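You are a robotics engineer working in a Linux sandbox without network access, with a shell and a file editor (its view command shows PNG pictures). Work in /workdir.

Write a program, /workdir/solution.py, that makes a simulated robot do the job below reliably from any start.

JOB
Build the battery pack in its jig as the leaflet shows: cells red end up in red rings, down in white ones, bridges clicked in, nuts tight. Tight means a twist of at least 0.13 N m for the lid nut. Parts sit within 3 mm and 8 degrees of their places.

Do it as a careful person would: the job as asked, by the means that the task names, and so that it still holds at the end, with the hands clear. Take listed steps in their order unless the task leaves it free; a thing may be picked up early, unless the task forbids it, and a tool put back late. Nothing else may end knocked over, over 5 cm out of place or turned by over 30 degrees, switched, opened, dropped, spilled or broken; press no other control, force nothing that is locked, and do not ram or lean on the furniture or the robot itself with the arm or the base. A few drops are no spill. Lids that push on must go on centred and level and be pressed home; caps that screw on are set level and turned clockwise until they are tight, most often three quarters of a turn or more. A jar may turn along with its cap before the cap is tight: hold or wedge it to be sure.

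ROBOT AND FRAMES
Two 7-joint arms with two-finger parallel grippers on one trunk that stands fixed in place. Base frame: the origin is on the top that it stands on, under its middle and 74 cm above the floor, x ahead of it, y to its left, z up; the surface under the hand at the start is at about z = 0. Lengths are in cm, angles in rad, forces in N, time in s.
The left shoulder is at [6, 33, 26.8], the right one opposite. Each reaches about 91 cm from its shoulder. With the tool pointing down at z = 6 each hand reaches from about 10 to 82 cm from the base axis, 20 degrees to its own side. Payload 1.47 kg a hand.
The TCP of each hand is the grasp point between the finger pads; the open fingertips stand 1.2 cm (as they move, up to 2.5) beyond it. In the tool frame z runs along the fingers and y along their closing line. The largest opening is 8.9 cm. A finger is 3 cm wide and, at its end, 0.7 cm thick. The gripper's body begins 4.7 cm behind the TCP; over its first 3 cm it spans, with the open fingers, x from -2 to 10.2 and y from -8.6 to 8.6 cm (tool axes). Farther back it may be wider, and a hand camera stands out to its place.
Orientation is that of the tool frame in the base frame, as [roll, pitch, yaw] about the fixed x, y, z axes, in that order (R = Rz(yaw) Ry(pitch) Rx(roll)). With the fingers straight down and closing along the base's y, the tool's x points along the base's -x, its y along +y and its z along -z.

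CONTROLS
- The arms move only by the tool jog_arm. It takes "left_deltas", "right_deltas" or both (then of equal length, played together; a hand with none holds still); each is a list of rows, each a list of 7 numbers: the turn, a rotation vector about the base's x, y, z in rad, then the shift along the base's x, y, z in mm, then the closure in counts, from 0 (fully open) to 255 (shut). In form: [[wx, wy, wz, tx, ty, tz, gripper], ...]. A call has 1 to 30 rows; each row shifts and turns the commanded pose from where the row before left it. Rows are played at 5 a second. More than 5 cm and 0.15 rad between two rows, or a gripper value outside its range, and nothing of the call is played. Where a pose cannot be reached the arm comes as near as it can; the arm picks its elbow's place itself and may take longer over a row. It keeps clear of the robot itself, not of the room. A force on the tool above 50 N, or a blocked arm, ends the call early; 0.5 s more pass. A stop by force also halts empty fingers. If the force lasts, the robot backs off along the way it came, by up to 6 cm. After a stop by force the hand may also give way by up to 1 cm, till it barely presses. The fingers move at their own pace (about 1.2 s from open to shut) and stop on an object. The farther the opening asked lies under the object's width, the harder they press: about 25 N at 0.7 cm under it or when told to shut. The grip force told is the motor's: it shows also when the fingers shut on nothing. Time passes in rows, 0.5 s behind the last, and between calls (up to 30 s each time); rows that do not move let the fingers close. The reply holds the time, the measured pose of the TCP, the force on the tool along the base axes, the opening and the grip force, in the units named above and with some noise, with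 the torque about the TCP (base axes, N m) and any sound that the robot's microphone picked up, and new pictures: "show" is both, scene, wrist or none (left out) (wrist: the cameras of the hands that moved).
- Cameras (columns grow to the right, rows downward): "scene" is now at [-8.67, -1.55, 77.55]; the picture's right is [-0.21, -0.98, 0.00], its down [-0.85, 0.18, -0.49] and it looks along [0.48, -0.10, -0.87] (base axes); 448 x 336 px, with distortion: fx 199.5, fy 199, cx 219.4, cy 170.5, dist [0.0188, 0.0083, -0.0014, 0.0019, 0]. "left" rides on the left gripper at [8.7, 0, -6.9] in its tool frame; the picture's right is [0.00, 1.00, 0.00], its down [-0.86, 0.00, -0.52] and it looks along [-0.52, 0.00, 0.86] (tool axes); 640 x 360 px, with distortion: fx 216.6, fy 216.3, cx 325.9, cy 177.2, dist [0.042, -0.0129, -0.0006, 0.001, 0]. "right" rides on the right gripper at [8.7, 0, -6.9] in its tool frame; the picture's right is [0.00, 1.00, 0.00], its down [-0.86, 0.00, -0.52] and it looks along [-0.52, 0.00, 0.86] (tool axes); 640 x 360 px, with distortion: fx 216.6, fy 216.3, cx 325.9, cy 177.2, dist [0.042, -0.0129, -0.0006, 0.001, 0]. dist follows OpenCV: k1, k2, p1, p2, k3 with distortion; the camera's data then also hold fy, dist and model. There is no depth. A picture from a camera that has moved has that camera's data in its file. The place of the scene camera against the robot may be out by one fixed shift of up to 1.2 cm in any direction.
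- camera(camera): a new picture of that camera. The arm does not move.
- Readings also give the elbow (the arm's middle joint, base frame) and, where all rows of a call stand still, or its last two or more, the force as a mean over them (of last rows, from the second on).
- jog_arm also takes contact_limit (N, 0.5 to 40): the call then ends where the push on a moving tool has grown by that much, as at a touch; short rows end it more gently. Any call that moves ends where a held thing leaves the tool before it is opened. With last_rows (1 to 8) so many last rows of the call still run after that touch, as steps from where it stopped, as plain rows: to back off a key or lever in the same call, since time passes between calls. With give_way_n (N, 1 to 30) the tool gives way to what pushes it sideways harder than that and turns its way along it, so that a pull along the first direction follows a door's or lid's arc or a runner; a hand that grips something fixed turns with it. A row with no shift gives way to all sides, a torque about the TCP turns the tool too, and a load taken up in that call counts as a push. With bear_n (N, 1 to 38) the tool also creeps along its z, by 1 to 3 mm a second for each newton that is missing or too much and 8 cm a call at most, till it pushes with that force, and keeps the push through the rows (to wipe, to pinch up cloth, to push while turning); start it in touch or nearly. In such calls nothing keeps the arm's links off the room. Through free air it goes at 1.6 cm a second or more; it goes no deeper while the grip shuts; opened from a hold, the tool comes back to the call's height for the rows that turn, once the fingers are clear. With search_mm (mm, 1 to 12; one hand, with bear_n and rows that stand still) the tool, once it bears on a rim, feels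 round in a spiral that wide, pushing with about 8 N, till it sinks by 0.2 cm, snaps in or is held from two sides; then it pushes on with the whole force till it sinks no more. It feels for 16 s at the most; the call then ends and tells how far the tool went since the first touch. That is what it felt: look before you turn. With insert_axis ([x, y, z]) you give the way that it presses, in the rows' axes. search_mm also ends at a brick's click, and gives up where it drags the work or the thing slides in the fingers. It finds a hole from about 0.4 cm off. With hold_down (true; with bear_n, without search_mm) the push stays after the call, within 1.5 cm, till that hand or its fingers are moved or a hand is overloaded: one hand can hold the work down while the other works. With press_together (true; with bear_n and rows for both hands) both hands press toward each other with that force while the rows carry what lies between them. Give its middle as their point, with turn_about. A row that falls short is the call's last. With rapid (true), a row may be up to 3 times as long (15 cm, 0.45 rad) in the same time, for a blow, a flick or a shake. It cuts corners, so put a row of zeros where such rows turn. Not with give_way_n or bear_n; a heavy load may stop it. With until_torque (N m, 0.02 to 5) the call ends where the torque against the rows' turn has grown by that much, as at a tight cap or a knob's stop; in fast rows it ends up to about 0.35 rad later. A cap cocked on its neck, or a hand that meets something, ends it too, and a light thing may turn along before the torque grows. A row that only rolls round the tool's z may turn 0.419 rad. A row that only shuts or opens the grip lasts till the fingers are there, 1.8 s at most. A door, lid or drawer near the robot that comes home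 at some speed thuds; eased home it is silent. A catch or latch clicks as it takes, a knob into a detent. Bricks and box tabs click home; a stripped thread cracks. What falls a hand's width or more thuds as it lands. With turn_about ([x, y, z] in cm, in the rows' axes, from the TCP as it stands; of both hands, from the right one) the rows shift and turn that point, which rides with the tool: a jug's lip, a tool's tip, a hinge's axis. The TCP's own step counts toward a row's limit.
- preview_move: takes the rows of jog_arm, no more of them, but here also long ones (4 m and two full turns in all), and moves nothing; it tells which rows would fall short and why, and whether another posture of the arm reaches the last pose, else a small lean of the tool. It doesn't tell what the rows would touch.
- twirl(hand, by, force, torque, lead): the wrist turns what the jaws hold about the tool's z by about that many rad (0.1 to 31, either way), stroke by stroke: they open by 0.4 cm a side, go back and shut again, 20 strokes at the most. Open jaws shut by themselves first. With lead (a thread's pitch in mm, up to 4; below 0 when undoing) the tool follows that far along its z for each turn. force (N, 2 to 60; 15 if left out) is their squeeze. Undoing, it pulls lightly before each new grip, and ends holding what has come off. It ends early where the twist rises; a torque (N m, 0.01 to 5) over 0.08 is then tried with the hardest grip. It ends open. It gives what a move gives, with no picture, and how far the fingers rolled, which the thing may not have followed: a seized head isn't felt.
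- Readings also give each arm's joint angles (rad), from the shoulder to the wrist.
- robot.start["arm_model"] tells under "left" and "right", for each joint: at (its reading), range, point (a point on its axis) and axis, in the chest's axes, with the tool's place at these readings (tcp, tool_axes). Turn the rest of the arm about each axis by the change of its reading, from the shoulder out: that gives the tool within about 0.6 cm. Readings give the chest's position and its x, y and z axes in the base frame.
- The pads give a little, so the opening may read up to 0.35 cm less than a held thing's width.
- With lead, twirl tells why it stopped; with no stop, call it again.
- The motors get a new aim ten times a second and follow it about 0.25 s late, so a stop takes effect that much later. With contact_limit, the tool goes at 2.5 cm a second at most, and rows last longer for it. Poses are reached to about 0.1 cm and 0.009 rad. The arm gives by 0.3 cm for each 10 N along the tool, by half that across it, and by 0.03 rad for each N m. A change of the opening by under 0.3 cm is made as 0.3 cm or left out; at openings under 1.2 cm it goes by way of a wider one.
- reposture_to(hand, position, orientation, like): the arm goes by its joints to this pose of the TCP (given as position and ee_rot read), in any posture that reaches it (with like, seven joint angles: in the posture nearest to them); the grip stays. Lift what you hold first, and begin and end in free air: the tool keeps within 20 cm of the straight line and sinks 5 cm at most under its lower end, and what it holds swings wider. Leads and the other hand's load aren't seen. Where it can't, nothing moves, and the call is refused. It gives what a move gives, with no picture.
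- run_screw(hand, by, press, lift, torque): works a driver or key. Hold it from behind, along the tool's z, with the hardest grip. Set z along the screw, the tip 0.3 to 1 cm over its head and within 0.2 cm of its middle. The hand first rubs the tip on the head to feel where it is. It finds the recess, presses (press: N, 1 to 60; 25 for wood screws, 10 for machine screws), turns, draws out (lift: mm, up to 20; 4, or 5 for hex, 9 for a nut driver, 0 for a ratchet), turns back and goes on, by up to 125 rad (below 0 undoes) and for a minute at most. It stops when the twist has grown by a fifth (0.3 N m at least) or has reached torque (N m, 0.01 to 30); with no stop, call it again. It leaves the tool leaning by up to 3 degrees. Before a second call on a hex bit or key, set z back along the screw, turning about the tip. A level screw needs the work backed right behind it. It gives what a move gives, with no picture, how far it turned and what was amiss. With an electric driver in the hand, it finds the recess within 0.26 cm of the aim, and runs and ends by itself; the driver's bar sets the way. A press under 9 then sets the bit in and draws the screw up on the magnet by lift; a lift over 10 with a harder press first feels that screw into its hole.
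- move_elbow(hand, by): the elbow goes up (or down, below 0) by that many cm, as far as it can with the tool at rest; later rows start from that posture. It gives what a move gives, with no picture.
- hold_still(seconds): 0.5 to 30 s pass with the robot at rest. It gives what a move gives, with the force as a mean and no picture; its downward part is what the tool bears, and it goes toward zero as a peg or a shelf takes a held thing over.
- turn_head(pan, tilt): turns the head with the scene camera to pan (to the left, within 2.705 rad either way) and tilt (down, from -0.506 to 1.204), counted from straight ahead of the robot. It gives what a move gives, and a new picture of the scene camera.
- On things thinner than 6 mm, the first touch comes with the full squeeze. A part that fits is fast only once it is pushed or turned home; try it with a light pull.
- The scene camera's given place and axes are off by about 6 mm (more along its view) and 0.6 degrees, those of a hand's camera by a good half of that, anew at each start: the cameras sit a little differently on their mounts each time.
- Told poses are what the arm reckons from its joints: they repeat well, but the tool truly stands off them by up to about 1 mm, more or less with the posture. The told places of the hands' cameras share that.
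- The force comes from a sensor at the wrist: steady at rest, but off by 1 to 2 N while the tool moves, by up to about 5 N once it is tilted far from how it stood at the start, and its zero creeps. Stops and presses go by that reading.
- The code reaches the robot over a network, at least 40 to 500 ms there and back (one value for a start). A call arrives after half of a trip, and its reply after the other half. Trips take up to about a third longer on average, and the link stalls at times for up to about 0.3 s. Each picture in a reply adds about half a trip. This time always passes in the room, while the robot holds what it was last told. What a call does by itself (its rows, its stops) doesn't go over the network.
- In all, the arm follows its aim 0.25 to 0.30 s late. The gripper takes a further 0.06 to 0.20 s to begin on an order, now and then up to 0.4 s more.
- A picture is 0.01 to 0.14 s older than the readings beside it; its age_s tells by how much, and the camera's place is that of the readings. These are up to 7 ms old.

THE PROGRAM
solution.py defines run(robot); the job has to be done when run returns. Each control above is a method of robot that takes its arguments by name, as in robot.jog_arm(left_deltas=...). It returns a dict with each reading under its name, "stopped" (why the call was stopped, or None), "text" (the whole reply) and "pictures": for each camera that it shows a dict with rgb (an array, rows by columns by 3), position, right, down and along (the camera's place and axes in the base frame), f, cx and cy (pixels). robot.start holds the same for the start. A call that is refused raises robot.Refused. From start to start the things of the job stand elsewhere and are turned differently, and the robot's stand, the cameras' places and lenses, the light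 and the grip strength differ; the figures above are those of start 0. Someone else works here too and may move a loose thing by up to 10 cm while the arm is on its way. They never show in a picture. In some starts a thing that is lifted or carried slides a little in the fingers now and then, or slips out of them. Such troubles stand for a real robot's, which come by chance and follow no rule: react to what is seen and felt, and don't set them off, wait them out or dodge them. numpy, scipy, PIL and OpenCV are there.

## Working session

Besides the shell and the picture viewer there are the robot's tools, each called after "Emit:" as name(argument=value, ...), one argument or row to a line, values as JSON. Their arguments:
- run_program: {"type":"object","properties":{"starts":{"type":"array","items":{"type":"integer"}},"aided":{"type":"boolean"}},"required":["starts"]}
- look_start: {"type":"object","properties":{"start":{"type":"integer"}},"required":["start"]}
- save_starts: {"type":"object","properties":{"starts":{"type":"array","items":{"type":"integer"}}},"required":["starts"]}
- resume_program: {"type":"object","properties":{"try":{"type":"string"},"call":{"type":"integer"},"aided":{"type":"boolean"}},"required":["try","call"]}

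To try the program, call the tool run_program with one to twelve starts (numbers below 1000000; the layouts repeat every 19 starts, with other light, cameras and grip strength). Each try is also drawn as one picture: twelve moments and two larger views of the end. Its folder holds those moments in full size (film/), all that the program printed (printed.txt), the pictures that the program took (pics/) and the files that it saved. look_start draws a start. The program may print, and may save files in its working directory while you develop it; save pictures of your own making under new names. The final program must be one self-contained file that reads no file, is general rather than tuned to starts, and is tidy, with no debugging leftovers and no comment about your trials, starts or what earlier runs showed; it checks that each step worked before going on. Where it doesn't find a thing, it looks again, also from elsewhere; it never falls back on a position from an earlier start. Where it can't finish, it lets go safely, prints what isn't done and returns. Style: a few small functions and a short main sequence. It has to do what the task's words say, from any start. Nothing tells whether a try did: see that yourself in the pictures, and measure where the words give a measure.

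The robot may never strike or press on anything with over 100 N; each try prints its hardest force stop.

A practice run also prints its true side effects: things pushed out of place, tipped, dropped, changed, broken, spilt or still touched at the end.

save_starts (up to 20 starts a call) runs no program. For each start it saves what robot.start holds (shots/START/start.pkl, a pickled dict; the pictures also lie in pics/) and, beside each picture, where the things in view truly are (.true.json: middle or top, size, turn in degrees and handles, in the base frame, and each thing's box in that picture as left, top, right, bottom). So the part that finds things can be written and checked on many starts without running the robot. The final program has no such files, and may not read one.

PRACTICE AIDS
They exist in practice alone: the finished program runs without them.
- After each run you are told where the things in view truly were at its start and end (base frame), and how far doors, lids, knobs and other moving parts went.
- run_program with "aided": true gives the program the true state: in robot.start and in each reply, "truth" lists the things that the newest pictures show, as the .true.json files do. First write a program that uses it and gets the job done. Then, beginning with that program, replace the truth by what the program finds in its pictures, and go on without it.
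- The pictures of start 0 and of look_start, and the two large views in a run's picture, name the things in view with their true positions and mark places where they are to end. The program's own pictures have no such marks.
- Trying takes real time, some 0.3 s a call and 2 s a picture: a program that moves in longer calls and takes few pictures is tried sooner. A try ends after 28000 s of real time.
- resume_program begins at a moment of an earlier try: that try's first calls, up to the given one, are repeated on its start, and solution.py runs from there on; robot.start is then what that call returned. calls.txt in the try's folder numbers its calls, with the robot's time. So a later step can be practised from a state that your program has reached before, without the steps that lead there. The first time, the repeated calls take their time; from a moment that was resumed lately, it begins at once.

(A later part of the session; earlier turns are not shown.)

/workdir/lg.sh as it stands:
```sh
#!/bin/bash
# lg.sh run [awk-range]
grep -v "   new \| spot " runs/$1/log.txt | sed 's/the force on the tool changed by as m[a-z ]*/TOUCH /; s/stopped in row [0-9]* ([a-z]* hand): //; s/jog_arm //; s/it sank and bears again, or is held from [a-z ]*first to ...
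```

```bash
cd /workdir; ./lg.sh 024_start3009 | cut -c1-200 | tail -130
```

```text
 946.1 #279 inspect [-0.01 0.06 0. ] [ 0.02 -0.11 0.06] [0.76, 0.49, 0.18, 0.2] bridge [33.34 2.97 14.24] t0 y0.7 err [-0.26 0.07 0.04] t1 y-90.0
 950.5 #281 line_up pack [33.37 5.44] -89.46 0.67 resid [ 0.03 -0.03]
 952.4 #282 left {'cl': 6.3} TOUCH [33.39 2.76 11.19] F [0.2 0.2 0.8] w 1.4
 952.4 #282 lower 0.38
 955.5 #284 left {'cl': 6.3} TOUCH [33.42 2.74 11.19] F [-0.3 0.6 1.3] w 1.4
 955.5 #284 lower 0.38
 972.6 #285 left {'bear_n': 9, 'search_mm': 5} None the left tool went since the first touch: [-0.12, 0.2, -0.25] [33.28 2.94 10.92] F [-0.8 0.2 7.7] w 1.4
 972.6 #285 lead_in True 0.11 [-0.8 0.2 7.7]
 991.3 #287 left {'bear_n': 12, 'search_mm': 5} None the left tool went since the first touch: [-0.23, -0.29, 0.14] [33.12 2.58 11.03] F [2.3 5.8 4.8] w 1.4
 997.2 #290 attempt TROUBLE a bridge did not click in
 997.2 #290 recover
 998.5 #291 regain
1026.4 #298 SEATED True 0.68 1.0 bridge [33.39 2.84 8.4 ] t0 y0.5 err [-0.21 0.04 -0.1 ] t0 y-89.0
1026.4 #298 press_in
1026.4 #298 plan left cost 0.8 g0.0 w0.0 lean 0,0 yaw -179,-179 from [33.39 2.84 8.4 ]
1040.3 #302 left {'cl': 4} TOUCH [33.47 2.82 11.7 ] F [0.3 0.5 1. ] w 0.0
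1042.1 #303 left {'bear_n': 28} None heard: snap [33.52 2.76 11.53] F [-7.7 8.9 28.5] w 0.0
1046.6 #305 press_in True
1046.6 #305 plan left cost 1.3 g0.0 w1.4 lean 0,0 yaw 90,91 from [ 34.29 -11.53 2.9 ]
1057.2 #307 refresh True [0.04 0.01] [0.68, 0.65, 0.88, 0.88] board [ 34.33 -11.54 2.9 ] t0 y-90.1 err [-0.07 -0.04 -0. ] t0 y-91.0
1062.3 #309 grip 1.4
1066.4 #311 CHAOS drop board [26.37 5.38 14.67]
1067.9 #312 left {} None heard: thud [26.43 4.09 16.68] F [0.4 0.2 0.2] w 2.08
1069.3 #313 travel TROUBLE the held thing left the tool
1069.3 #313 line_up TROUBLE the held thing left the tool
1069.3 #313 attempt TROUBLE the held thing left the tool
1069.3 #313 recover
1072.7 #315 regain
1105.7 #322 SEATED False 0.08 0.04 board [33.36 5.43 10.3 ] t0 y-89.4 err [6.96 0.13 8.4 ] t0 y-89.0
1105.7 #322 search
1105.7 #322 plan left cost 3.3 g2.0 w2.2 lean 0,0 yaw -179,-179 from [26.18 5.25 1.9 ]
1119.8 #323 refresh True [0.11 0. ] [0.4, 0.4, 0.9, 0.91] board [26.18 5.37 1.9 ] t0 y-88.6 err [-0.22 0.07 -0. ] t0 y-89.0
1127.2 #327 grip 2.2
1131.6 #329 inspect [-0.01 0.05 0. ] [ 0.05 -0.5 -0.17] [0.79, 0.78, 0.21, 0.17] board [33.27 12.43 14.72] t0 y-89.5 err [-0.23 0.03 -0.08] t0 y-90.0
1135.8 #332 line_up pack [33.42 5.42] -89.53 0.64 resid [-0.05 -0.05]
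1140.3 #333 left {'cl': 6.3} TOUCH [33.36 4.11 12.33] F [-0.2 0.5 1.1] w 2.2
1140.3 #333 lower 0.01
1140.3 #333 lead_in True 0.01 [-0.2 0.5 1.1]
1143.6 #335 SEATED True 0.9 0.89 board [33.42 5.42 10.3 ] t0 y-89.5 err [-0.18 0.12 -0. ] t0 y-90.0
1143.6 #335 plan right cost 2.6 g0.0 w5.6 lean 0,0 yaw -101,-90 from [43.89 -8.81 1.5 ]
1152.2 #337 left reposture_to {} None [26.48 64.75 40.06] F [ 0.4 -0.1 0.2] w 2.8
1157.3 #338 refresh True [0.07 0. ] [0.64, 0.9, 0.9, 0.89] lid [43.91 -8.74 1.5 ] t0 y-101.5 err [0.01 0.06 0. ] t0 y-101.0
1164.6 #342 grip 5.6
1167.3 #344 CHAOS drop lid [43.9 -8.71 14.31]
1168.8 #345 right {} None heard: thud [38.62 -3.3 15.99] F [ 0.2 0.7 -0.1] w 6.24
1170.7 #346 travel TROUBLE the held thing left the tool
1170.7 #346 line_up TROUBLE the held thing left the tool
1170.7 #346 attempt TROUBLE the held thing left the tool
1170.7 #346 recover
1174.0 #348 regain
1209.3 #356 SEATED False 0.16 0.02 lid [33.42 5.42 10.1 ] t0 y-89.5 err [-10.48 14.22 8.6 ] t0 y-101.0
1209.3 #356 search
1209.3 #356 plan right cost 1.7 g0.0 w5.6 lean 0,0 yaw 79,90 from [43.91 -8.8 1.5 ]
1221.8 #357 refresh True [0.07 0. ] [0.76, 0.75, 0.88, 0.86] lid [43.91 -8.87 1.5 ] t0 y-101.3 err [ 0.01 -0.07 0. ] t0 y-101.0
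1229.3 #361 grip 5.6
1234.0 #363 inspect [ 0.07 0. -0. ] [0.03 0.06 0.08] [0.69, 0.69, 0.29, 0.23] lid [26.5 5.42 14.28] t0 y-89.8 err [-0. 0.02 -0.02] t0 y-90.0
1240.7 #368 line_up pack [33.6 5.35] -89.80 0.53 resid [0.05 0.06]
1244.7 #369 right {'cl': 6.3} TOUCH [33.56 5.41 11.86] F [-0.7 0.6 0.7] w 5.6
1244.7 #369 lower 0.03
1244.7 #369 lead_in True 0.03 [-0.7 0.6 0.7]
1248.0 #371 SEATED True 0.79 0.9 lid [33.6 5.35 10.1 ] t0 y-89.8 err [ 0.1 -0.05 0. ] t0 y-90.0
1248.0 #371 plan right cost 1.5 g0.0 w2.18 lean 0,0 yaw 14,30 from [41.61 2.84 1.44]
1253.5 #372 refresh True [0.12 0. ] [0.53, 0.79, 0.9, 0.89] nut [41.73 2.87 1.44] t0 y-1.0 err [ 0.03 -0.03 -0.06] t0 y-90.0
1261.3 #376 grip 2.12
1265.2 #378 CHAOS drop nut [33.59 10.58 14.03]
1268.3 #380 travel TROUBLE the held thing left the tool
1268.3 #380 line_up TROUBLE the held thing left the tool
1268.3 #380 attempt TROUBLE the held thing left the tool
1268.3 #380 recover
1271.7 #382 regain
1300.8 #388 SEATED True 0.87 0.89 nut [33.58 10.57 11.44] t0 y-89.8 err [ 0.08 -0.03 -0.36] t0 y-79.0
1300.8 #388 try_nut
1300.8 #388 plan right cost 0.4 g0.0 w2.18 lean 0,0 yaw -30,-30 from [33.58 10.57 11.44]
1309.5 #392 borne 0.15
1311.0 #393 grip 2.16
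1313.0 #395 borne 1.80
1317.2 #398 plan right cost 2.3 g0.0 w2.18 lean 0,0 yaw 180,-180 from [47.08 2.74 0.64]
1326.4 #400 refresh True [0.12 0. ] [0.87, 0.46, 0.92, 0.92] nut [47.15 2.83 0.64] t0 y-0.4 err [-0.05 0.03 -0.06] t0 y179.0
1332.7 #403 grip 2.2
1336.0 #405 CHAOS drop nut [40.2 2.05 14.48]
1337.3 #406 right {} None heard: thud [33.54 0.19 16.29] F [0.1 0.9 0.1] w 2.8
1338.7 #407 travel TROUBLE the held thing left the tool
1338.7 #407 line_up TROUBLE the held thing left the tool
1338.7 #407 attempt TROUBLE the held thing left the tool
1338.7 #407 recover
1342.1 #409 regain
1360.9 #414 right reposture_to {} None [40.58 -4.64 24.53] F [-0.2 0.7 -0.5] w 8.88
1370.8 #417 SEATED False 0.06 0.0 nut [33.47 0.18 11.44] t0 y-89.7 err [ -0.03 -10.42 -0.36] t0 y-79.0
1370.8 #417 search
1370.8 #417 plan None
1370.8 #417 plan None
1370.8 #417 plan_handover left cost 18.1 g10.8 w1.29 lean 30,45 yaw 174,23 from [38.8 2.76 1.87]
1389.2 #419 refresh True [0.11 0. ] [0.75, 0.81, 0.79, 0.8] nut [38.69 2.8 1.87] t90 y83.6 err [-0.11 -0. -0.03] t90 y173.0
1399.1 #424 grip 1.32
1400.5 #425 hand_over
1409.9 #427 inspect [-0.02 -0.16 -0.17] [ 0.02 0.01 -0.07] [0.69, 0.23, 0.2, 0.6] nut [44.05 -0.35 27.41] t45 y113.8 err [0.05 0.15 0.01] t45 y33.0
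1426.8 #434 grip 2.2
1436.2 #437 set_down
1445.1 #439 right {'cl': 4} TOUCH [43.02 16.76 3.54] F [-0.2 1. 0.2] w 2.2
1448.4 #441 plan right cost 1.4 g0.0 w2.18 lean 0,0 yaw 120,105 from [42.31 17.41 1.44]
1451.2 #442 refresh True [0.08 0.01] [0.2, 0.6, 0.95, 0.95] nut [42.36 17.47 1.44] t0 y-179.3 err [-0.04 0.07 -0.06] t0 y106.0
1458.8 #446 grip 2.12
1464.0 #448 inspect [-0.01 0.05 0. ] [ 0. 0.2 -0. ] [0.8, 0.79, 0.11, 0.15] nut [33.48 0.16 14.11] t0 y-74.7 err [-0.02 0.06 0.01] t1 y91.0
1470.3 #453 line_up pack [33.52 5.45] -90.03 0.65 resid [0.07 0.04]
1471.5 #454 borne 0.44
1473.6 #455 right {'cl': 2.8} TOUCH [33.46 0.28 14. ] F [-0.2 1.4 0.3] w 2.12
1473.6 #455 lower 0.35
1473.6 #455 lead_in True 0.35 [-0.2 1.4 0.3]
1477.9 #458 borne 0.18
1479.9 #460 borne 3.14
1531.8 #462 right twirl {} None fingers rolled: 13.998 [33.54 0.24 13.83] F [-0.4 0.9 -0.7] w 3.24
1535.1 #464 SEATED True 0.87 0.91 nut [33.52 0.23 11.44] t0 y-90.0 err [ 0.02 0.03 -0.16] t0 y-112.0
1535.1 #464 tighten
1535.1 #464 plan right cost 1.6 g0.0 w2.18 lean 0,0 yaw 90,90 from [33.52 0.23 11.44]
1615.7 #468 right twirl {} the twist at the wrist rose to the torque asked for fingers rolled: 12.985 [33.54 0.25 13.6 ] F [-0.3 0.9 -0.4] w 3.36
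1619.0 #470 tighten
1619.0 #470 plan right cost 1.2 g0.0 w2.18 lean 0,0 yaw 105,105 from [33.54 10.66 11.44]
1657.7 #474 right twirl {} the grip shut on nothing fingers rolled: 6.632 [33.38 10.73 13.9 ] F [0. 0.8 0.3] w 0.0
1657.7 #474 tighten TROUBLE the grip shut on nothing
1657.7 #474 recover
1658.9 #475 tighten
1658.9 #475 plan right cost 1.2 g0.0 w2.18 lean 0,0 yaw 105,105 from [33.53 10.61 11.44]
1668.0 #479 right twirl {} the grip shut on nothing fingers rolled: 0.0 [33.46 10.6 13.92] F [-0.2 1. 0. ] w 0.0
1668.0 #479 tighten TROUBLE the grip shut on nothing
1668.0 #479 recover
1669.3 #480 tighten
1669.3 #480 plan right cost 1.1 g0.0 w2.18 lean 0,0 yaw 105,105 from [33.51 10.58 11.44]
1678.9 #485 right twirl {} the grip shut on nothing fingers rolled: 0.0 [33.55 10.61 13.91] F [-0.4 1. -0.1] w 0.0
1678.9 #485 tighten TROUBLE the grip shut on nothing
1678.9 #485 recover
```

```bash
cd /workdir; ./lg.sh 024_start2007 | cut -c1-200 | tail -50; echo; ./lg.sh 024_start2013 | cut -c1-200 | tail -42
```

```text
 898.4 #248 plan None
 898.4 #248 plan None
 898.4 #248 plan_handover None
 898.4 #248 plan right cost 5.3 g3.4 w1.8 lean 0,0 yaw 120,120 from [37.47 -6.53 1.69]
 908.6 #249 refresh True [0.04 0. ] [0.55, 0.83, 0.82, 0.83] cell [37.51 -6.54 1.69] t90 y119.9 err [ 0.01 0.06 -0.01] t90 y30.0
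 916.6 #252 grip 1.81
 918.0 #253 set_down
 925.0 #255 right {'cl': 4} TOUCH [38.54 -8.2 3.65] F [-1.2 0.1 1.3] w 1.81
 928.3 #257 plan None
 928.3 #257 plan None
 928.3 #257 plan_handover None
 928.3 #257 plan right cost 5.3 g3.4 w1.8 lean 0,0 yaw 120,120 from [37.47 -6.53 1.69]
 937.8 #258 refresh True [0.13 0. ] [0.81, 0.81, 0.81, 0.82] cell [37.54 -6.42 1.69] t90 y120.0 err [ 0.04 0.08 -0.01] t90 y30.0
 945.8 #261 grip 1.81
 947.2 #262 set_down
 954.2 #264 right {'cl': 4} TOUCH [38.4 -8.15 3.67] F [-1.1 0.8 0.8] w 1.81
 957.3 #266 plan None
 957.3 #266 plan None
 957.3 #266 plan_handover None
 957.3 #266 plan right cost 5.3 g3.4 w1.8 lean 0,0 yaw 120,120 from [37.47 -6.53 1.69]
 967.2 #267 refresh True [0.11 0. ] [0.59, 0.82, 0.81, 0.83] cell [37.48 -6.44 1.69] t90 y120.2 err [ 0.08 0.06 -0.01] t90 y30.0
 975.4 #270 grip 1.81
 976.8 #271 set_down
 984.0 #273 right {'cl': 4} TOUCH [38.38 -8.15 3.71] F [-1.4 0.5 1.2] w 1.81
 987.1 #275 plan None
 987.1 #275 plan None
 987.1 #275 plan_handover None
 987.1 #275 plan right cost 5.3 g3.4 w1.8 lean 0,0 yaw 120,120 from [37.47 -6.53 1.69]
 996.8 #276 refresh True [0. 0.] [0.57, 0.82, 0.8, 0.83] cell [37.48 -6.53 1.69] t90 y119.8 err [-0.02 -0.03 -0.01] t90 y30.0
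1003.8 #278 grip 1.81
1005.2 #279 set_down
1012.2 #281 right {'cl': 4} TOUCH [38.44 -8.19 3.74] F [-0.8 0.1 1. ] w 1.81
1015.5 #283 plan None
1015.5 #283 plan None
1015.5 #283 plan_handover None
1015.5 #283 plan right cost 5.3 g3.4 w1.8 lean 0,0 yaw 120,120 from [37.47 -6.53 1.69]
1024.0 #284 refresh True [0.06 0. ] [0.6, 0.81, 0.81, 0.82] cell [37.52 -6.51 1.69] t90 y120.0 err [ 0.02 0.09 -0.01] t90 y30.0
1030.2 #286 grip 1.81
1031.7 #287 set_down
1038.6 #289 right {'cl': 4} TOUCH [38.39 -8.2 3.69] F [-1. -0.3 1.5] w 1.81
1042.1 #291 plan None
1042.1 #291 plan None
1042.1 #291 plan_handover None
1042.1 #291 plan right cost 5.3 g3.4 w1.8 lean 0,0 yaw 120,120 from [37.47 -6.53 1.69]
1049.7 #292 refresh True [0.06 0. ] [0.55, 0.81, 0.81, 0.81] cell [37.45 -6.47 1.69] t90 y120.2 err [ 0.05 0.03 -0.01] t90 y30.0
1056.1 #294 grip 1.81
1057.5 #295 set_down
1064.5 #297 right {'cl': 4} TOUCH [38.48 -8.22 3.73] F [-0.7 0.1 1.1] w 1.81
1067.6 #299 recover
1074.9 #302 right reposture_to {} None [ 42.76 -42.28 40.05] F [-0.9 0. 1. ] w 2.41

 742.7 #196 SEATED False 0.19 0.02 cell [35.35 -2.16 4.45] t180 y-90.3 err [ 0.15 -2.66 -0.05] t0 y111.0
 742.7 #196 search
 742.7 #196 plan None
 742.7 #196 plan left cost 6.2 g0.8 w1.8 lean 47,45 yaw -100,-60 from [31.86 0.16 8.59]
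 763.1 #197 refresh True [0.15 0. ] [0.78, 0.78, 0.79, 0.75] cell [31.86 0. 8.59] t90 y94.8 err [ 0.16 -0.1 -0.01] t90 y5.0
 763.1 #197 plan None
 763.1 #197 plan left cost 7.2 g2.6 w1.8 lean 47,45 yaw -100,-60 from [31.86 0. 8.59]
 771.1 #198 refresh True [0.02 0. ] [0.78, 0.79, 0.78, 0.76] cell [31.86 0.02 8.59] t90 y95.0 err [ 0.16 -0.08 -0.01] t90 y5.0
 783.6 #202 grip 1.85
 785.1 #203 set_down
 787.2 #205 travel TROUBLE reposture_to was refused: it found no way there; nothing moved
 787.2 #205 set_down TROUBLE reposture_to was refused: it found no way there; nothing moved
 787.2 #205 attempt TROUBLE reposture_to was refused: it found no way there; nothing moved
 787.2 #205 recover
 789.4 #206 set_down
 796.0 #208 left {'cl': 4} TOUCH [32.44 -2.14 10.1 ] F [-0.3 0.4 0.4] w 1.85
 800.8 #211 plan None
 800.8 #211 plan left cost 6.2 g0.8 w1.8 lean 47,45 yaw -99,-60 from [31.86 0.02 8.59]
 806.3 #212 refresh False [0.1 2.88] [0.27, 0.65, 0.72, 0.71] cell [31.94 -0.06 8.59] t90 y94.8 err [ 0.14 -0.16 -0.01] t90 y5.0
 806.3 #212 plan None
 806.3 #212 plan left cost 6.1 g0.8 w1.8 lean 47,45 yaw -100,-60 from [31.94 -0.06 8.59]
 813.1 #213 refresh True [0.02 0. ] [0.37, 0.61, 0.71, 0.71] cell [31.96 -0.08 8.59] t90 y94.6 err [ 0.16 -0.18 -0.01] t90 y5.0
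 813.1 #213 plan None
 813.1 #213 plan left cost 6.1 g0.8 w1.8 lean 47,45 yaw -100,-60 from [31.96 -0.08 8.59]
 819.6 #214 refresh True [0.04 0. ] [0.25, 0.63, 0.73, 0.72] cell [31.95 -0.04 8.59] t90 y94.8 err [ 0.15 -0.14 -0.01] t90 y5.0
 819.6 #214 plan None
 819.6 #214 plan left cost 6.0 g0.8 w1.8 lean 47,45 yaw -100,-60 from [31.95 -0.04 8.59]
 825.9 #215 refresh True [0.05 0. ] [0.3, 0.64, 0.71, 0.72] cell [31.93 0.01 8.59] t90 y94.7 err [ 0.13 -0.09 -0.01] t90 y5.0
 825.9 #215 plan None
 825.9 #215 plan left cost 6.1 g0.8 w1.8 lean 47,45 yaw -100,-60 from [31.93 0.01 8.59]
 832.1 #216 refresh True [0.05 0.01] [0.21, 0.62, 0.7, 0.72] cell [31.94 -0.04 8.59] t90 y95.0 err [ 0.14 -0.14 -0.01] t90 y5.0
 832.1 #216 plan None
 832.1 #216 plan left cost 6.0 g0.8 w1.8 lean 47,45 yaw -100,-60 from [31.94 -0.04 8.59]
 838.3 #217 refresh True [0.03 0.01] [0.33, 0.62, 0.7, 0.72] cell [31.93 -0.05 8.59] t90 y94.7 err [ 0.13 -0.15 -0.01] t90 y5.0
 838.3 #217 plan None
 838.3 #217 plan left cost 6.2 g0.8 w1.8 lean 47,45 yaw -100,-60 from [31.93 -0.05 8.59]
 844.2 #218 refresh True [0. 0.] [0.4, 0.56, 0.69, 0.72] cell [31.94 -0.05 8.59] t90 y94.7 err [ 0.14 -0.15 -0.01] t90 y5.0
 844.2 #218 plan None
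 844.2 #218 plan left cost 6.2 g0.8 w1.8 lean 47,45 yaw -100,-60 from [31.94 -0.05 8.59]
 850.6 #219 refresh True [0.05 0.01] [0.38, 0.65, 0.72, 0.75] cell [31.94 -0.01 8.59] t90 y95.0 err [ 0.14 -0.11 -0.01] t90 y5.0
 850.6 #219 recover
 863.7 #222 left reposture_to {} None [26.28 64.91 40.09] F [ 0.1 -0.3 0.4] w 2.92
```

```bash
cd /workdir; ./lg.sh 024_start2001 | cut -c1-200 | tail -60; cat lg.sh; cat src/25_kinds.py
```

```text
1079.7 #244 recover
1082.6 #245 set_down
1082.6 #245 set_down TROUBLE there is no place to set the cell down
1082.6 #245 recover TROUBLE there is no place to set the cell down
1082.6 #245 recover
1085.2 #246 set_down
1085.2 #246 set_down TROUBLE there is no place to set the cell down
1085.2 #246 recover TROUBLE there is no place to set the cell down
1085.2 #246 recover
1087.8 #247 set_down
1087.8 #247 set_down TROUBLE there is no place to set the cell down
1087.8 #247 recover TROUBLE there is no place to set the cell down
1087.8 #247 recover
1090.4 #248 set_down
1090.4 #248 set_down TROUBLE there is no place to set the cell down
1090.4 #248 recover TROUBLE there is no place to set the cell down
1090.4 #248 recover
1093.2 #249 set_down
1093.2 #249 set_down TROUBLE there is no place to set the cell down
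1093.2 #249 recover TROUBLE there is no place to set the cell down
1093.2 #249 recover
1095.8 #250 set_down
1095.8 #250 set_down TROUBLE there is no place to set the cell down
1095.8 #250 recover TROUBLE there is no place to set the cell down
1095.8 #250 recover
1098.4 #251 set_down
1098.4 #251 set_down TROUBLE there is no place to set the cell down
1098.4 #251 recover TROUBLE there is no place to set the cell down
1098.4 #251 recover
1101.0 #252 set_down
1101.0 #252 set_down TROUBLE there is no place to set the cell down
1101.0 #252 recover TROUBLE there is no place to set the cell down
1101.0 #252 recover
1103.7 #253 set_down
1103.7 #253 set_down TROUBLE there is no place to set the cell down
1103.7 #253 recover TROUBLE there is no place to set the cell down
1103.7 #253 recover
1106.5 #254 set_down
1106.5 #254 set_down TROUBLE there is no place to set the cell down
1106.5 #254 recover TROUBLE there is no place to set the cell down
1106.5 #254 recover
1109.3 #255 set_down
1109.3 #255 set_down TROUBLE there is no place to set the cell down
1109.3 #255 recover TROUBLE there is no place to set the cell down
1109.3 #255 recover
1112.0 #256 set_down
1112.0 #256 set_down TROUBLE there is no place to set the cell down
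1112.0 #256 recover TROUBLE there is no place to set the cell down
1112.0 #256 recover
1114.5 #257 set_down
1114.5 #257 set_down TROUBLE there is no place to set the cell down
1114.5 #257 recover TROUBLE there is no place to set the cell down
1114.5 #257 recover
1117.2 #258 set_down
1117.2 #258 set_down TROUBLE there is no place to set the cell down
1117.2 #258 recover TROUBLE there is no place to set the cell down
1117.2 #258 recover
1119.7 #259 set_down
1119.7 #259 set_down TROUBLE there is no place to set the cell down
1119.7 #259 recover TROUBLE there is no place to set the cell down
#!/bin/bash
# lg.sh run [awk-range]
grep -v "   new \| spot " runs/$1/log.txt | sed 's/the force on the tool changed by as m[a-z ]*/TOUCH /; s/stopped in row [0-9]* ([a-z]* hand): //; s/jog_arm //; s/it sank and bears again, or is held from [a-z ]*first touch/SANK/; s/contact_limit/cl/; s/  */ /g' | cut -c1-170


# ---------------------------------------------------------------- the sorts of parts, and how they can be held

UP, ROUND, OVER, ASIDE, FLAT = (pose(rot(turn * np.pi)) for turn in (0 * Z, Z, X, X / 2, Y / 2))
HEELED, PITCHED = pose(rot(X * 0.82)), OVER @ pose(rot(Y * 0.31))
SPINS = [spin(step * np.pi / 12) for step in range(24)]
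SLIDES, CROSSWISE = (0, -0.9, 0.9), (-np.pi / 2, np.pi / 2)

Grasp = collections.namedtuple("Grasp", "cost frame width")


def pinches(width, centre, depths, steps, slides=SLIDES, yaws=(0,), cost=0.0, end=UP):
    """Grasps across a width of a part, leaning from its top by up to so many steps of 15 degrees."""
    tilts = np.arange(-steps, steps + 1) * np.pi / 12
    return [Grasp(cost + abs(tilt) + 2 * abs(slide) + 3 * (1 - depth / depths[0]),
                  end @ shift(centre) @ spin(yaw) @ pose(DOWN @ rot(Y * tilt))
                  @ shift([slide, 0, depth - tip_reach(width)]), width)
            for yaw, tilt, slide, depth in itertools.product(yaws, tilts, slides, depths)]


def from_below(width, level, *places):
    """Grasps of a part that lies upside down, toward either end, which leave its middle free for the other hand."""
    return [grasp for along in places for x in (-along, along)
            for grasp in pinches(width, (x, 0, -level), (0.5, 0.2), 2, (0,), (0, np.pi), 4.5 + along / 2, OVER)]


def grounded(shape, frame):
    """The pose moved up or down until the shape just touches the level zero."""
    return raised(frame, -apply(frame, shape.skin(0.2))[:, 2].min())


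class Kind:
    """A sort of part.

    rests: the ways it can lie, each with the colours that then give it away; turns: the turns that leave it the same;
    rim: how far above its seat it may catch.
    """

    def __init__(self, name, count, shape, rests, turns, rim, grasps):
        self.name, self.count, self.shape, self.rim = name, count, shape, rim
        self.rests = [grounded(shape, rest @ shift(-shape.middles[0])) for rest, *_ in rests]
        self.keys = [colours for _, *colours in rests]
        self.turns = np.array(turns)
        self.grasps = sorted(grasps, key=lambda grasp: grasp.cost)


class Part:
    """A loose part, where it was last seen and the views that were taken while it lay there."""

    def __init__(self, kind, frame, views=()):
        self.kind, self.frame, self.views = kind, frame, collections.deque(views, 16)
        self.laid = not views    # by the robot itself, at a good place

    @property
    def middle(self):
        return apply(self.frame, self.kind.shape.middle)


CELLS = Kind("cell", 6, CELL, [(rest, "teal", "red") for rest in (UP, OVER, FLAT, inv(FLAT))],
             SPINS, 1.3, [grasp for end in (UP, raised(OVER, 6.5))
                          for grasp in pinches(1.8, (0, 0, 5.2), (1.3, 0.5), 6, end=end)
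                          + pinches(1.8, (0, 0, 5.5), (0.2,), 2, cost=3, end=end)]
             + pinches(6.5, (0, 0, 0), (0.55, 0.1, -0.5), 0, yaws=CROSSWISE, cost=7, end=raised(FLAT, 3.25)))
UPPERS = Kind("upper holder", 1, UPPER, [(UP, "dark"), (OVER, "dark")], (UP, ROUND), 4.8,
              pinches(6.05, (0, 0, 0.8), (0.55, 0.3), 2) + from_below(6.05, 0.6, 2.8) + from_below(2.4, 0.6, 5.9)
              + pinches(1.54, (ENDS[0], 0, 2), (0.35,), 1, (0,), np.arange(4) * np.pi / 2, cost=6))
BRIDGES = Kind("bridge", 3, BRIDGE, [(rest, "orange") for rest in (UP, OVER, ASIDE, inv(ASIDE), HEELED, inv(HEELED))],
               (UP, ROUND), 0.5, pinches(1.4, (0, 0, 1), (0.32, 0.1, -0.12), 12)
               + pinches(4.96, (0, 0, 1), (0.32, 0.1, -0.12), 12, (*SLIDES, -1.25, 1.25), (np.pi / 2,), cost=2)
               + pinches(4.96, (0, 0, 0.4), (0.1,), 2, yaws=(np.pi / 2,), cost=6, end=raised(ASIDE, 1)))
BOARDS = Kind("board", 1, BOARD, [(UP, "board", "yellow"), (ROUND, "board", "yellow"), (OVER, "board"),
                                  (PITCHED, "board"), (ROUND @ PITCHED, "board")], (UP,), 2.3,
              pinches(1.4, (1.2, 0, 1.4), (0.8, 0.4), 3, yaws=(0, np.pi))
              + pinches(2.2, (1.2, 0, 1.4), (0.8, 0.4), 3, yaws=CROSSWISE, cost=2)
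              + from_below(4.0, 0.1, 3.2, 5.2))
LIDS = Kind("lid", 1, LID, [(UP, "white", "yellow"), (ROUND, "white", "yellow"), (OVER, "white")], (UP,), 2.1,
            pinches(5.6, (0, 0, 0.8), (0.55, 0.3), 2, (*SLIDES, -2.5, 2.5, -4.5, 4.5), (0, np.pi))
            + from_below(5.6, 0.6, 3.2, 5.2))
NUTS = Kind("nut", 2, NUT, [(UP, "blue"), (OVER, "brass"), (FLAT, "blue"), (inv(FLAT), "blue")], SPINS, 0.7,
            pinches(2.18, (0, 0, 0.87), (0.5, 0.25, 0.1), 6)
            + pinches(1.4, (0, 0, -0.2), (0.15,), 0, slides=(0,), cost=6, end=OVER)
            + pinches(1.4, (1.15, 0, 0), (0.4,), 0, slides=(0,), yaws=(0, np.pi), cost=6, end=FLAT)
            + pinches(1.29, (-0.65, 0, 0), (0.4,), 0, yaws=CROSSWISE, cost=9, end=FLAT)
            + pinches(2.18, (0, 0, -0.87), (0.2, -0.1), 2, cost=9, end=OVER))
KINDS = (UPPERS, LIDS, BOARDS, CELLS, BRIDGES, NUTS)
```

```bash
cd /workdir; ./lg.sh 024_start2001 | cut -c1-200 | grep -v "no place\|recover$\|set_down$" | tail -22; ./lg.sh 024_start2007 | cut -c1-200 | grep -n "CHAOS" | tail -3;  ./lg.sh 024_start2007 | cut -c1-200 | tail -130 | head -50; cat src/40_arms.py
```

```text
 971.9 #223 grip 1.81
 977.0 #225 inspect [ 0.01 -0.08 0. ] [ 0.11 -0.07 -0. ] [0.61, 0.59, 0.29, 0.26] cell [35.38 -6.84 16.74] t180 y150.3
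 984.2 #227 line_up pack [33.62 -9.46] -89.95 0.72 resid [0.01 0.01]
 988.0 #228 left {'cl': 6.3} TOUCH [35.37 -6.95 7.63] F [-0.7 -0.9 -0.6] w 1.81
 988.0 #228 lower -0.04
 988.0 #228 lead_in True -0.04 [-0.7 -0.9 -0.6]
 992.0 #230 SEATED True 0.65 0.89 cell [35.37 -6.86 4.45] t180 y-89.9
 992.0 #230 plan left cost 2.7 g0.0 w1.8 lean 0,0 yaw -45,-90 from [41.37 25.57 3.25]
 997.7 #231 refresh TROUBLE the cell is not where it was
 997.7 #231 attempt TROUBLE the cell is not where it was
1001.8 #232 regain
1031.3 #237 SEATED False 0.17 0.05 cell [35.37 -9.46 4.45] t0 y-89.9
1031.3 #237 search
1031.3 #237 plan None
1031.3 #237 plan None
1031.3 #237 plan_handover left cost 6.1 g3.4 w1.8 lean 22,52 yaw 175,-93 from [38.28 -7.33 2.82]
1063.5 #239 refresh True [0. 0.] [0.0, 0.0, 0.07, 0.07] cell [38.28 -7.33 2.82] t68 y175.0
1071.2 #242 grip 1.81
1072.9 #243 hand_over
1079.7 #244 inspect TROUBLE the cell is not in the hand as it was
1079.7 #244 hand_over TROUBLE the cell is not in the hand as it was
1079.7 #244 attempt TROUBLE the cell is not in the hand as it was
68: 341.6 #97 CHAOS drop cell [30.28 -6.86 16.71]
94: 471.0 #130 CHAOS drop cell [28.17 2.97 15.69]
133: 628.8 #174 CHAOS drop cell [31.02 -6.12 15.25]
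 580.6 #156 grip 1.85
 585.0 #158 inspect [-0.01 -0.01 0. ] [ 0.11 -0.03 0. ] [0.63, 0.58, 0.26, 0.23] cell [30.35 -9.41 16.79] t0 y-90.4 err [-0.05 -0.01 -0.01] t0 y-119.0
 592.5 #161 line_up pack [28.53 -9.46] -90.25 0.66 resid [-0.01 -0.01]
 595.6 #162 right {'cl': 6.3} TOUCH [30.25 -9.53 7.65] F [ 0. -0.5 0.6] w 1.85
 595.6 #162 lower -0.02
 595.6 #162 lead_in True -0.02 [ 0. -0.5 0.6]
 599.1 #164 SEATED True 0.73 0.7 cell [30.28 -9.47 4.45] t0 y-90.2 err [ 0.08 -0.07 -0.05] t0 y-119.0
 599.1 #164 plan None
 599.1 #164 plan None
 599.1 #164 plan_handover None
 599.1 #164 plan right cost 9.0 g5.2 w1.8 lean 10,0 yaw -58,-60 from [ 10.34 -10.38 1.2 ]
 609.8 #166 right reposture_to {} None [ 11.45 -11.28 21.33] F [-0.2 -0.7 0.1] w 2.89
 611.9 #167 refresh True [0.15 0.06] [0.22, 0.79, 0.27, 0.62] cell [ 10.37 -10.43 1.2 ] t85 y-172.7 err [ 0.17 -0.23 0.3 ] t90 y35.0
 623.9 #172 grip 1.81
 625.4 #173 set_down
 628.8 #174 CHAOS drop cell [31.02 -6.12 15.25]
 630.1 #175 right {} None heard: thud [38.08 -7.56 16.37] F [-0.4 0.1 -0.1] w 2.41
 631.7 #176 travel TROUBLE the held thing left the tool
 631.7 #176 set_down TROUBLE the held thing left the tool
 631.7 #176 attempt TROUBLE the held thing left the tool
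 631.7 #176 recover
 635.1 #178 regain
 670.1 #186 SEATED False 0.26 0.02 cell [ 30.27 -12.07 4.45] t180 y-90.2 err [ 0.07 -2.67 -0.05] t0 y-119.0
 670.1 #186 search
 670.1 #186 plan None
 670.1 #186 plan None
 670.1 #186 plan_handover None
 670.1 #186 plan right cost 5.7 g3.4 w1.8 lean 0,0 yaw 129,120 from [37.27 -4.7 1.69]
 700.8 #187 refresh True [0.06 0.01] [0.85, 0.86, 0.84, 0.84] cell [37.32 -4.73 1.69] t90 y129.2 err [ 0.02 0.07 -0.01] t90 y39.0
 709.2 #189 grip 1.85
 710.7 #190 set_down
 718.1 #192 right {'cl': 4} TOUCH [38.42 -8.04 3.7 ] F [-0.8 0. 0.5] w 1.85
 721.5 #194 plan None
 721.5 #194 plan None
 721.5 #194 plan_handover None
 721.5 #194 plan right cost 5.3 g3.4 w1.8 lean 0,0 yaw 120,120 from [37.47 -6.53 1.69]
 731.9 #195 refresh True [0.14 0.01] [0.58, 0.86, 0.81, 0.84] cell [37.39 -6.42 1.69] t90 y119.6 err [-0.01 0.08 -0.01] t90 y30.0
 740.0 #198 grip 1.81
 741.5 #199 set_down
 748.5 #201 right {'cl': 4} TOUCH [38.47 -8.22 3.68] F [-0.7 0.2 1. ] w 1.81
 751.8 #203 plan None
 751.8 #203 plan None
 751.8 #203 plan_handover None
 751.8 #203 plan right cost 5.3 g3.4 w1.8 lean 0,0 yaw 120,120 from [37.47 -6.53 1.69]
 762.0 #204 refresh True [0.08 0. ] [0.63, 0.82, 0.82, 0.82] cell [37.52 -6.46 1.69] t90 y119.8 err [ 0.02 0.04 -0.01] t90 y30.0
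 768.7 #206 grip 1.81
 770.1 #207 set_down
 777.2 #209 right {'cl': 4} TOUCH [38.45 -8.22 3.66] F [-1.1 -0.3 0.8] w 1.81
 780.6 #211 plan None
 780.6 #211 plan None


# ---------------------------------------------------------------- the arms

OPEN = 8.89
CRUISE = 13.5                    # what passes above this height clears all that stands on the table
MARGIN = 2.0                     # that the robot keeps between its arms, and from their feet
EYE, GAZE = np.array([8.7, 0, -6.9]), np.array([-0.24, 0, 0.97])    # the hand camera and its freest direction
MAST = np.array([[0, 0, 2, 5.5], [4, 0, 8, 4.5], *np.linspace([0, 0, 12, 2.5], [-16, 0, 75, 2.5], 12)])


class Trouble(Exception):
    """A step did not work."""


def gaps(balls, others):
    """The narrowest gap between two sets of balls, each ball as x, y, z and radius."""
    apart = norm(balls[..., :, None, :3] - others[..., None, :, :3])
    return (apart - balls[..., :, None, 3] - others[..., None, :, 3]).min((-1, -2))


class Chain:
    """An arm's kinematics, for many postures at once."""

    def __init__(self, model, chest):
        self.at, (self.lows, self.highs) = np.array(model["at"]), np.array(model["range"]).T
        self.points = points = apply(chest, model["point"])
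        self.axes = axes = unit(np.array(model["axis"]) @ chest[:3, :3].T)
        self.tool = chest @ pose(rot(rotvec(np.array(model["tool_axes"]).T)), model["tcp"])
        back = axes[4] * np.sign(axes[4] @ (points[3] - points[4]))
        hand = [((0, 0, -14), 5.5), ((0, -3, -7), 4), ((0, 3, -7), 4), ((8.8, 0, -7.5), 2.8), ((0, 0, 0), 2.5)]
        balls = [*((0, points[0] * [1, 1, share], 8.6 - MARGIN) for share in (0.1, 0.35, 0.6)),
                 *((0, points[0] + side * axes[1], 5.3) for side in (-5.5, 0, 5.5)),
                 *((2, points[1] + share * (points[2] - points[1]), 6) for share in (0.4, 0.7, 1)),
                 *((3, points[3] + side * axes[3], 5.5) for side in (-4, 4)),
                 *((4, points[4] + length * back, 5.5) for length in (32, 24, 16, 8)),
                 (4, points[4], 6), (6, apply(self.tool, -22 * Z), 5),
                 *((6, apply(self.tool, centre), radius) for centre, radius in hand)]
        self.carriers, self.centres, self.radii = (np.array(column) for column in zip(*balls))

    def links(self, joints):
        """How each link has moved from the model's posture."""
        turns = ((joints - self.at)[..., None] * self.axes).reshape(-1, 3)
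        links = np.tile(np.eye(4), (len(joints), 7, 1, 1))
        links[..., :3, :3] = Rotation.from_rotvec(turns).as_matrix().reshape(-1, 7, 3, 3)
        links[..., :3, 3] = self.points - (links[..., :3, :3] @ self.points[..., None])[..., 0]
        for index in range(1, 7):
            links[:, index] = links[:, index - 1] @ links[:, index]
        return links

    def tools(self, joints):
        return self.links(joints)[:, 6] @ self.tool

    def balls(self, joints):
        """Balls that fill the arm, from its foot to its fingers."""
        links = self.links(joints)[:, self.carriers]
        centres = (links[..., :3, :3] @ self.centres[..., None])[..., 0] + links[..., :3, 3]
        return np.dstack([centres, np.tile(self.radii, (len(joints), 1))])

    def solve(self, goals, joints, rounds, easing=0.0):
        """Postures near the given ones that reach the goals, and which of them do."""
        for index in range(rounds):
            links = self.links(joints)
            tools, axes = links[:, 6] @ self.tool, (links[..., :3, :3] @ self.axes[..., None])[..., 0]
            points = (links[..., :3, :3] @ self.points[..., None])[..., 0] + links[..., :3, 3]
            miss = np.c_[(goals - tools)[:, :3, 3] / 50, rotvec(goals[:, :3, :3] @ tools[:, :3, :3].swapaxes(1, 2))]
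            slopes = np.dstack([np.cross(axes, tools[:, None, :3, 3] - points) / 50, axes])
            ease = -easing * (index < rounds - 3) * joints * [0, 0, 1, 0, 0.4, 0, 0]
            wanted = miss[..., None] - slopes.swapaxes(1, 2) @ ease[..., None]
            step = ease + (slopes @ np.linalg.solve(slopes.swapaxes(1, 2) @ slopes + 1e-4 * np.eye(6), wanted))[..., 0]
            joints = joints + step / np.maximum(abs(step).max(1, keepdims=True) / 0.4, 1)
        return joints, norm(miss) < 0.01

    def postures(self, goals):
        """Postures with the elbow up that reach the goals, and which of them do."""
        wrists = goals[:, :3, 3] - 25 * goals[:, :3, 2] - self.points[0]
        joints = np.tile([0, -0.1, 0, 2.2, 0, 1.0, 0], (len(goals), 1))
        joints[:, 0] = np.arctan2(wrists[:, 1], wrists[:, 0]) * self.axes[0, 2]
        left = self.tools(joints)[:, :3, :3].swapaxes(1, 2) @ goals[:, :3, :3]
        turn = np.arctan2(left[:, 1, 0] - left[:, 0, 1], left[:, 0, 0] + left[:, 1, 1])
        joints[:, 6] = turn * np.sign(self.axes[6] @ self.tool[:3, 2])
        joints, reached = self.solve(goals, joints, 16, easing=0.7)
        joints[:, 6] = (joints[:, 6] + np.pi) % (2 * np.pi) - np.pi
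        return joints, reached

    def strain(self, joints, others):
        """How awkward each posture is: inf where a joint is at its end or the arm would meet something."""
        balls = self.balls(joints)
        play = np.minimum(joints - self.lows, self.highs - joints)
        room = np.minimum.reduce([gaps(balls[:, 15:], balls[:, :3]) - MARGIN, gaps(balls[:, 15:], balls[:, 3:8]),
                                  gaps(balls[:, 6:], others), (balls[:, 6:18, 2] - balls[:, 6:18, 3]).min(1) - 8])
        strain = 3 * np.exp(-play / 0.12).sum(1) + 7 * np.exp(-np.maximum(room, 0) / 1.5)
        elbow, wrist = balls[:, 9:11, :3].mean(1) - self.points[0], balls[:, 15, :3] - self.points[0]
        strain += ((elbow * unit(np.cross(Z, wrist))).sum(1) / 14) ** 2 + 0.2 * joints[:, 4] ** 2
        strain += 2 * np.maximum(0, -0.6 - joints[:, 1]) ** 2 + 3 * np.maximum(0, 1.2 - joints[:, 3])
        return np.where((play.min(1) > 0.07) & (room > 0) & (joints[:, 3] > 0.55), strain, np.inf)


class Arm:
    """One arm with its hand and camera. Both arms share the dict of the latest readings."""

    def __init__(self, robot, side, readings):
        self.robot, self.side, self.readings = robot, side, readings
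        chest = pose(np.array(readings["chest axes"]).T, readings["chest position"])
        self.chain = Chain(readings["arm_model"][side], chest)
        self.outward = np.sign(self.chain.points[0, 1])
        self.mount, self.grey = np.eye(4), np.full(3, GREY)
        self.closure = 0
        self.other = None
        self.load = None         # the held part, with its pose in the tool frame
        self.sources = []        # poses on the table to which that part can be taken back
        self.shunned = []        # tool poses at which something went wrong
        self.parked = False
        self.heard = ""

    def read(self, name):
        return np.array(self.readings[f"{self.side}_{name}"])

    @property
    def tool(self):
        return pose(Rotation.from_euler("xyz", self.read("ee_rot")).as_matrix(), self.read("position"))

    @property
    def joints(self):
        return self.read("joint angles")[None]

    @property
    def width(self):
        return float(self.read("gripper_width"))

    @property
    def hand(self):
        return gripper(round(self.width, 1))

    @property
    def held(self):
        """The pose of the part in the hand."""
        return self.tool @ self.load.frame

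    @property
    def glare(self):
        """The cost of looking with a camera in whose pictures the grey plate comes out nearly white."""
        return max(self.grey.mean() - 190, 0) / 5

    @property
    def rest(self):
        """A posture out of the other arm's way."""
        swing = (1.0 if self.outward > 0 else -0.25) * self.chain.axes[0, 2]
        return np.array([[swing, -0.3, 0, 1.85, 0, 1.6, np.clip(self.joints[0, 6], -2, 2)]])

    def hull(self):
        """Points on the hand and its load, in the tool frame."""
        load = [apply(self.load.frame, self.load.kind.shape.corners)] if self.load else []
        return np.vstack([gripper(OPEN).corners, gripper(1.0).corners, *load])

    def call(self, control, **arguments):
        try:
            reply = getattr(self.robot, control)(**arguments)
        except self.robot.Refused as refusal:
            raise Trouble(f"{control} was refused: {refusal}") from refusal
        self.readings.update({"pictures": {}, **reply})
        self.heard += "".join(line for line in reply["text"].splitlines() if line.startswith("heard"))
        self.parked = False
        return reply

    def play(self, steps, show="none", **options):
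        """Plays steps of turn and shift. Tells why they were stopped, if they were."""
        rows = [[*map(float, step * np.repeat([1, 10], 3)), self.closure] for step in steps]
        while rows:
            deltas, rows = {f"{self.side}_deltas": rows[:30]}, rows[30:]
            stopped = self.call("jog_arm", **deltas, show="none" if rows else show, **options)["stopped"]
            if stopped:
                return stopped
        return None

    def glide(self, *frames, pace=4.0, **options):
        """Moves the tool through poses in straight lines, by at most pace cm a row."""
        steps = []
        for last, frame in zip((self.tool, *frames), frames):
            step = np.r_[rotvec(frame[:3, :3] @ last[:3, :3].T), (frame - last)[:3, 3]]
            count = int(max(norm(step[:3]) / 0.145, norm(step[3:]) / pace)) + 1
            steps += [step / count] * count
        return self.play(steps + [np.zeros(6)], **options)

    def aim_width(self, width):
        """Sets the opening that the next rows ask for; 0 shuts the fingers."""
        self.closure = int(np.clip(round(253.3 * (1 - width / OPEN)), 0, 255)) if width else 255

    def set_width(self, width, **options):
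        self.aim_width(width)
        return self.play([np.zeros(6)] * 2, **options)

    def reposture(self, frame, joints):
        turn = Rotation.from_matrix(frame[:3, :3]).as_euler("xyz")
        return self.call("reposture_to", hand=self.side, position=frame[:3, 3].tolist(), orientation=turn.tolist(),
                         like=joints.tolist())["stopped"]
```

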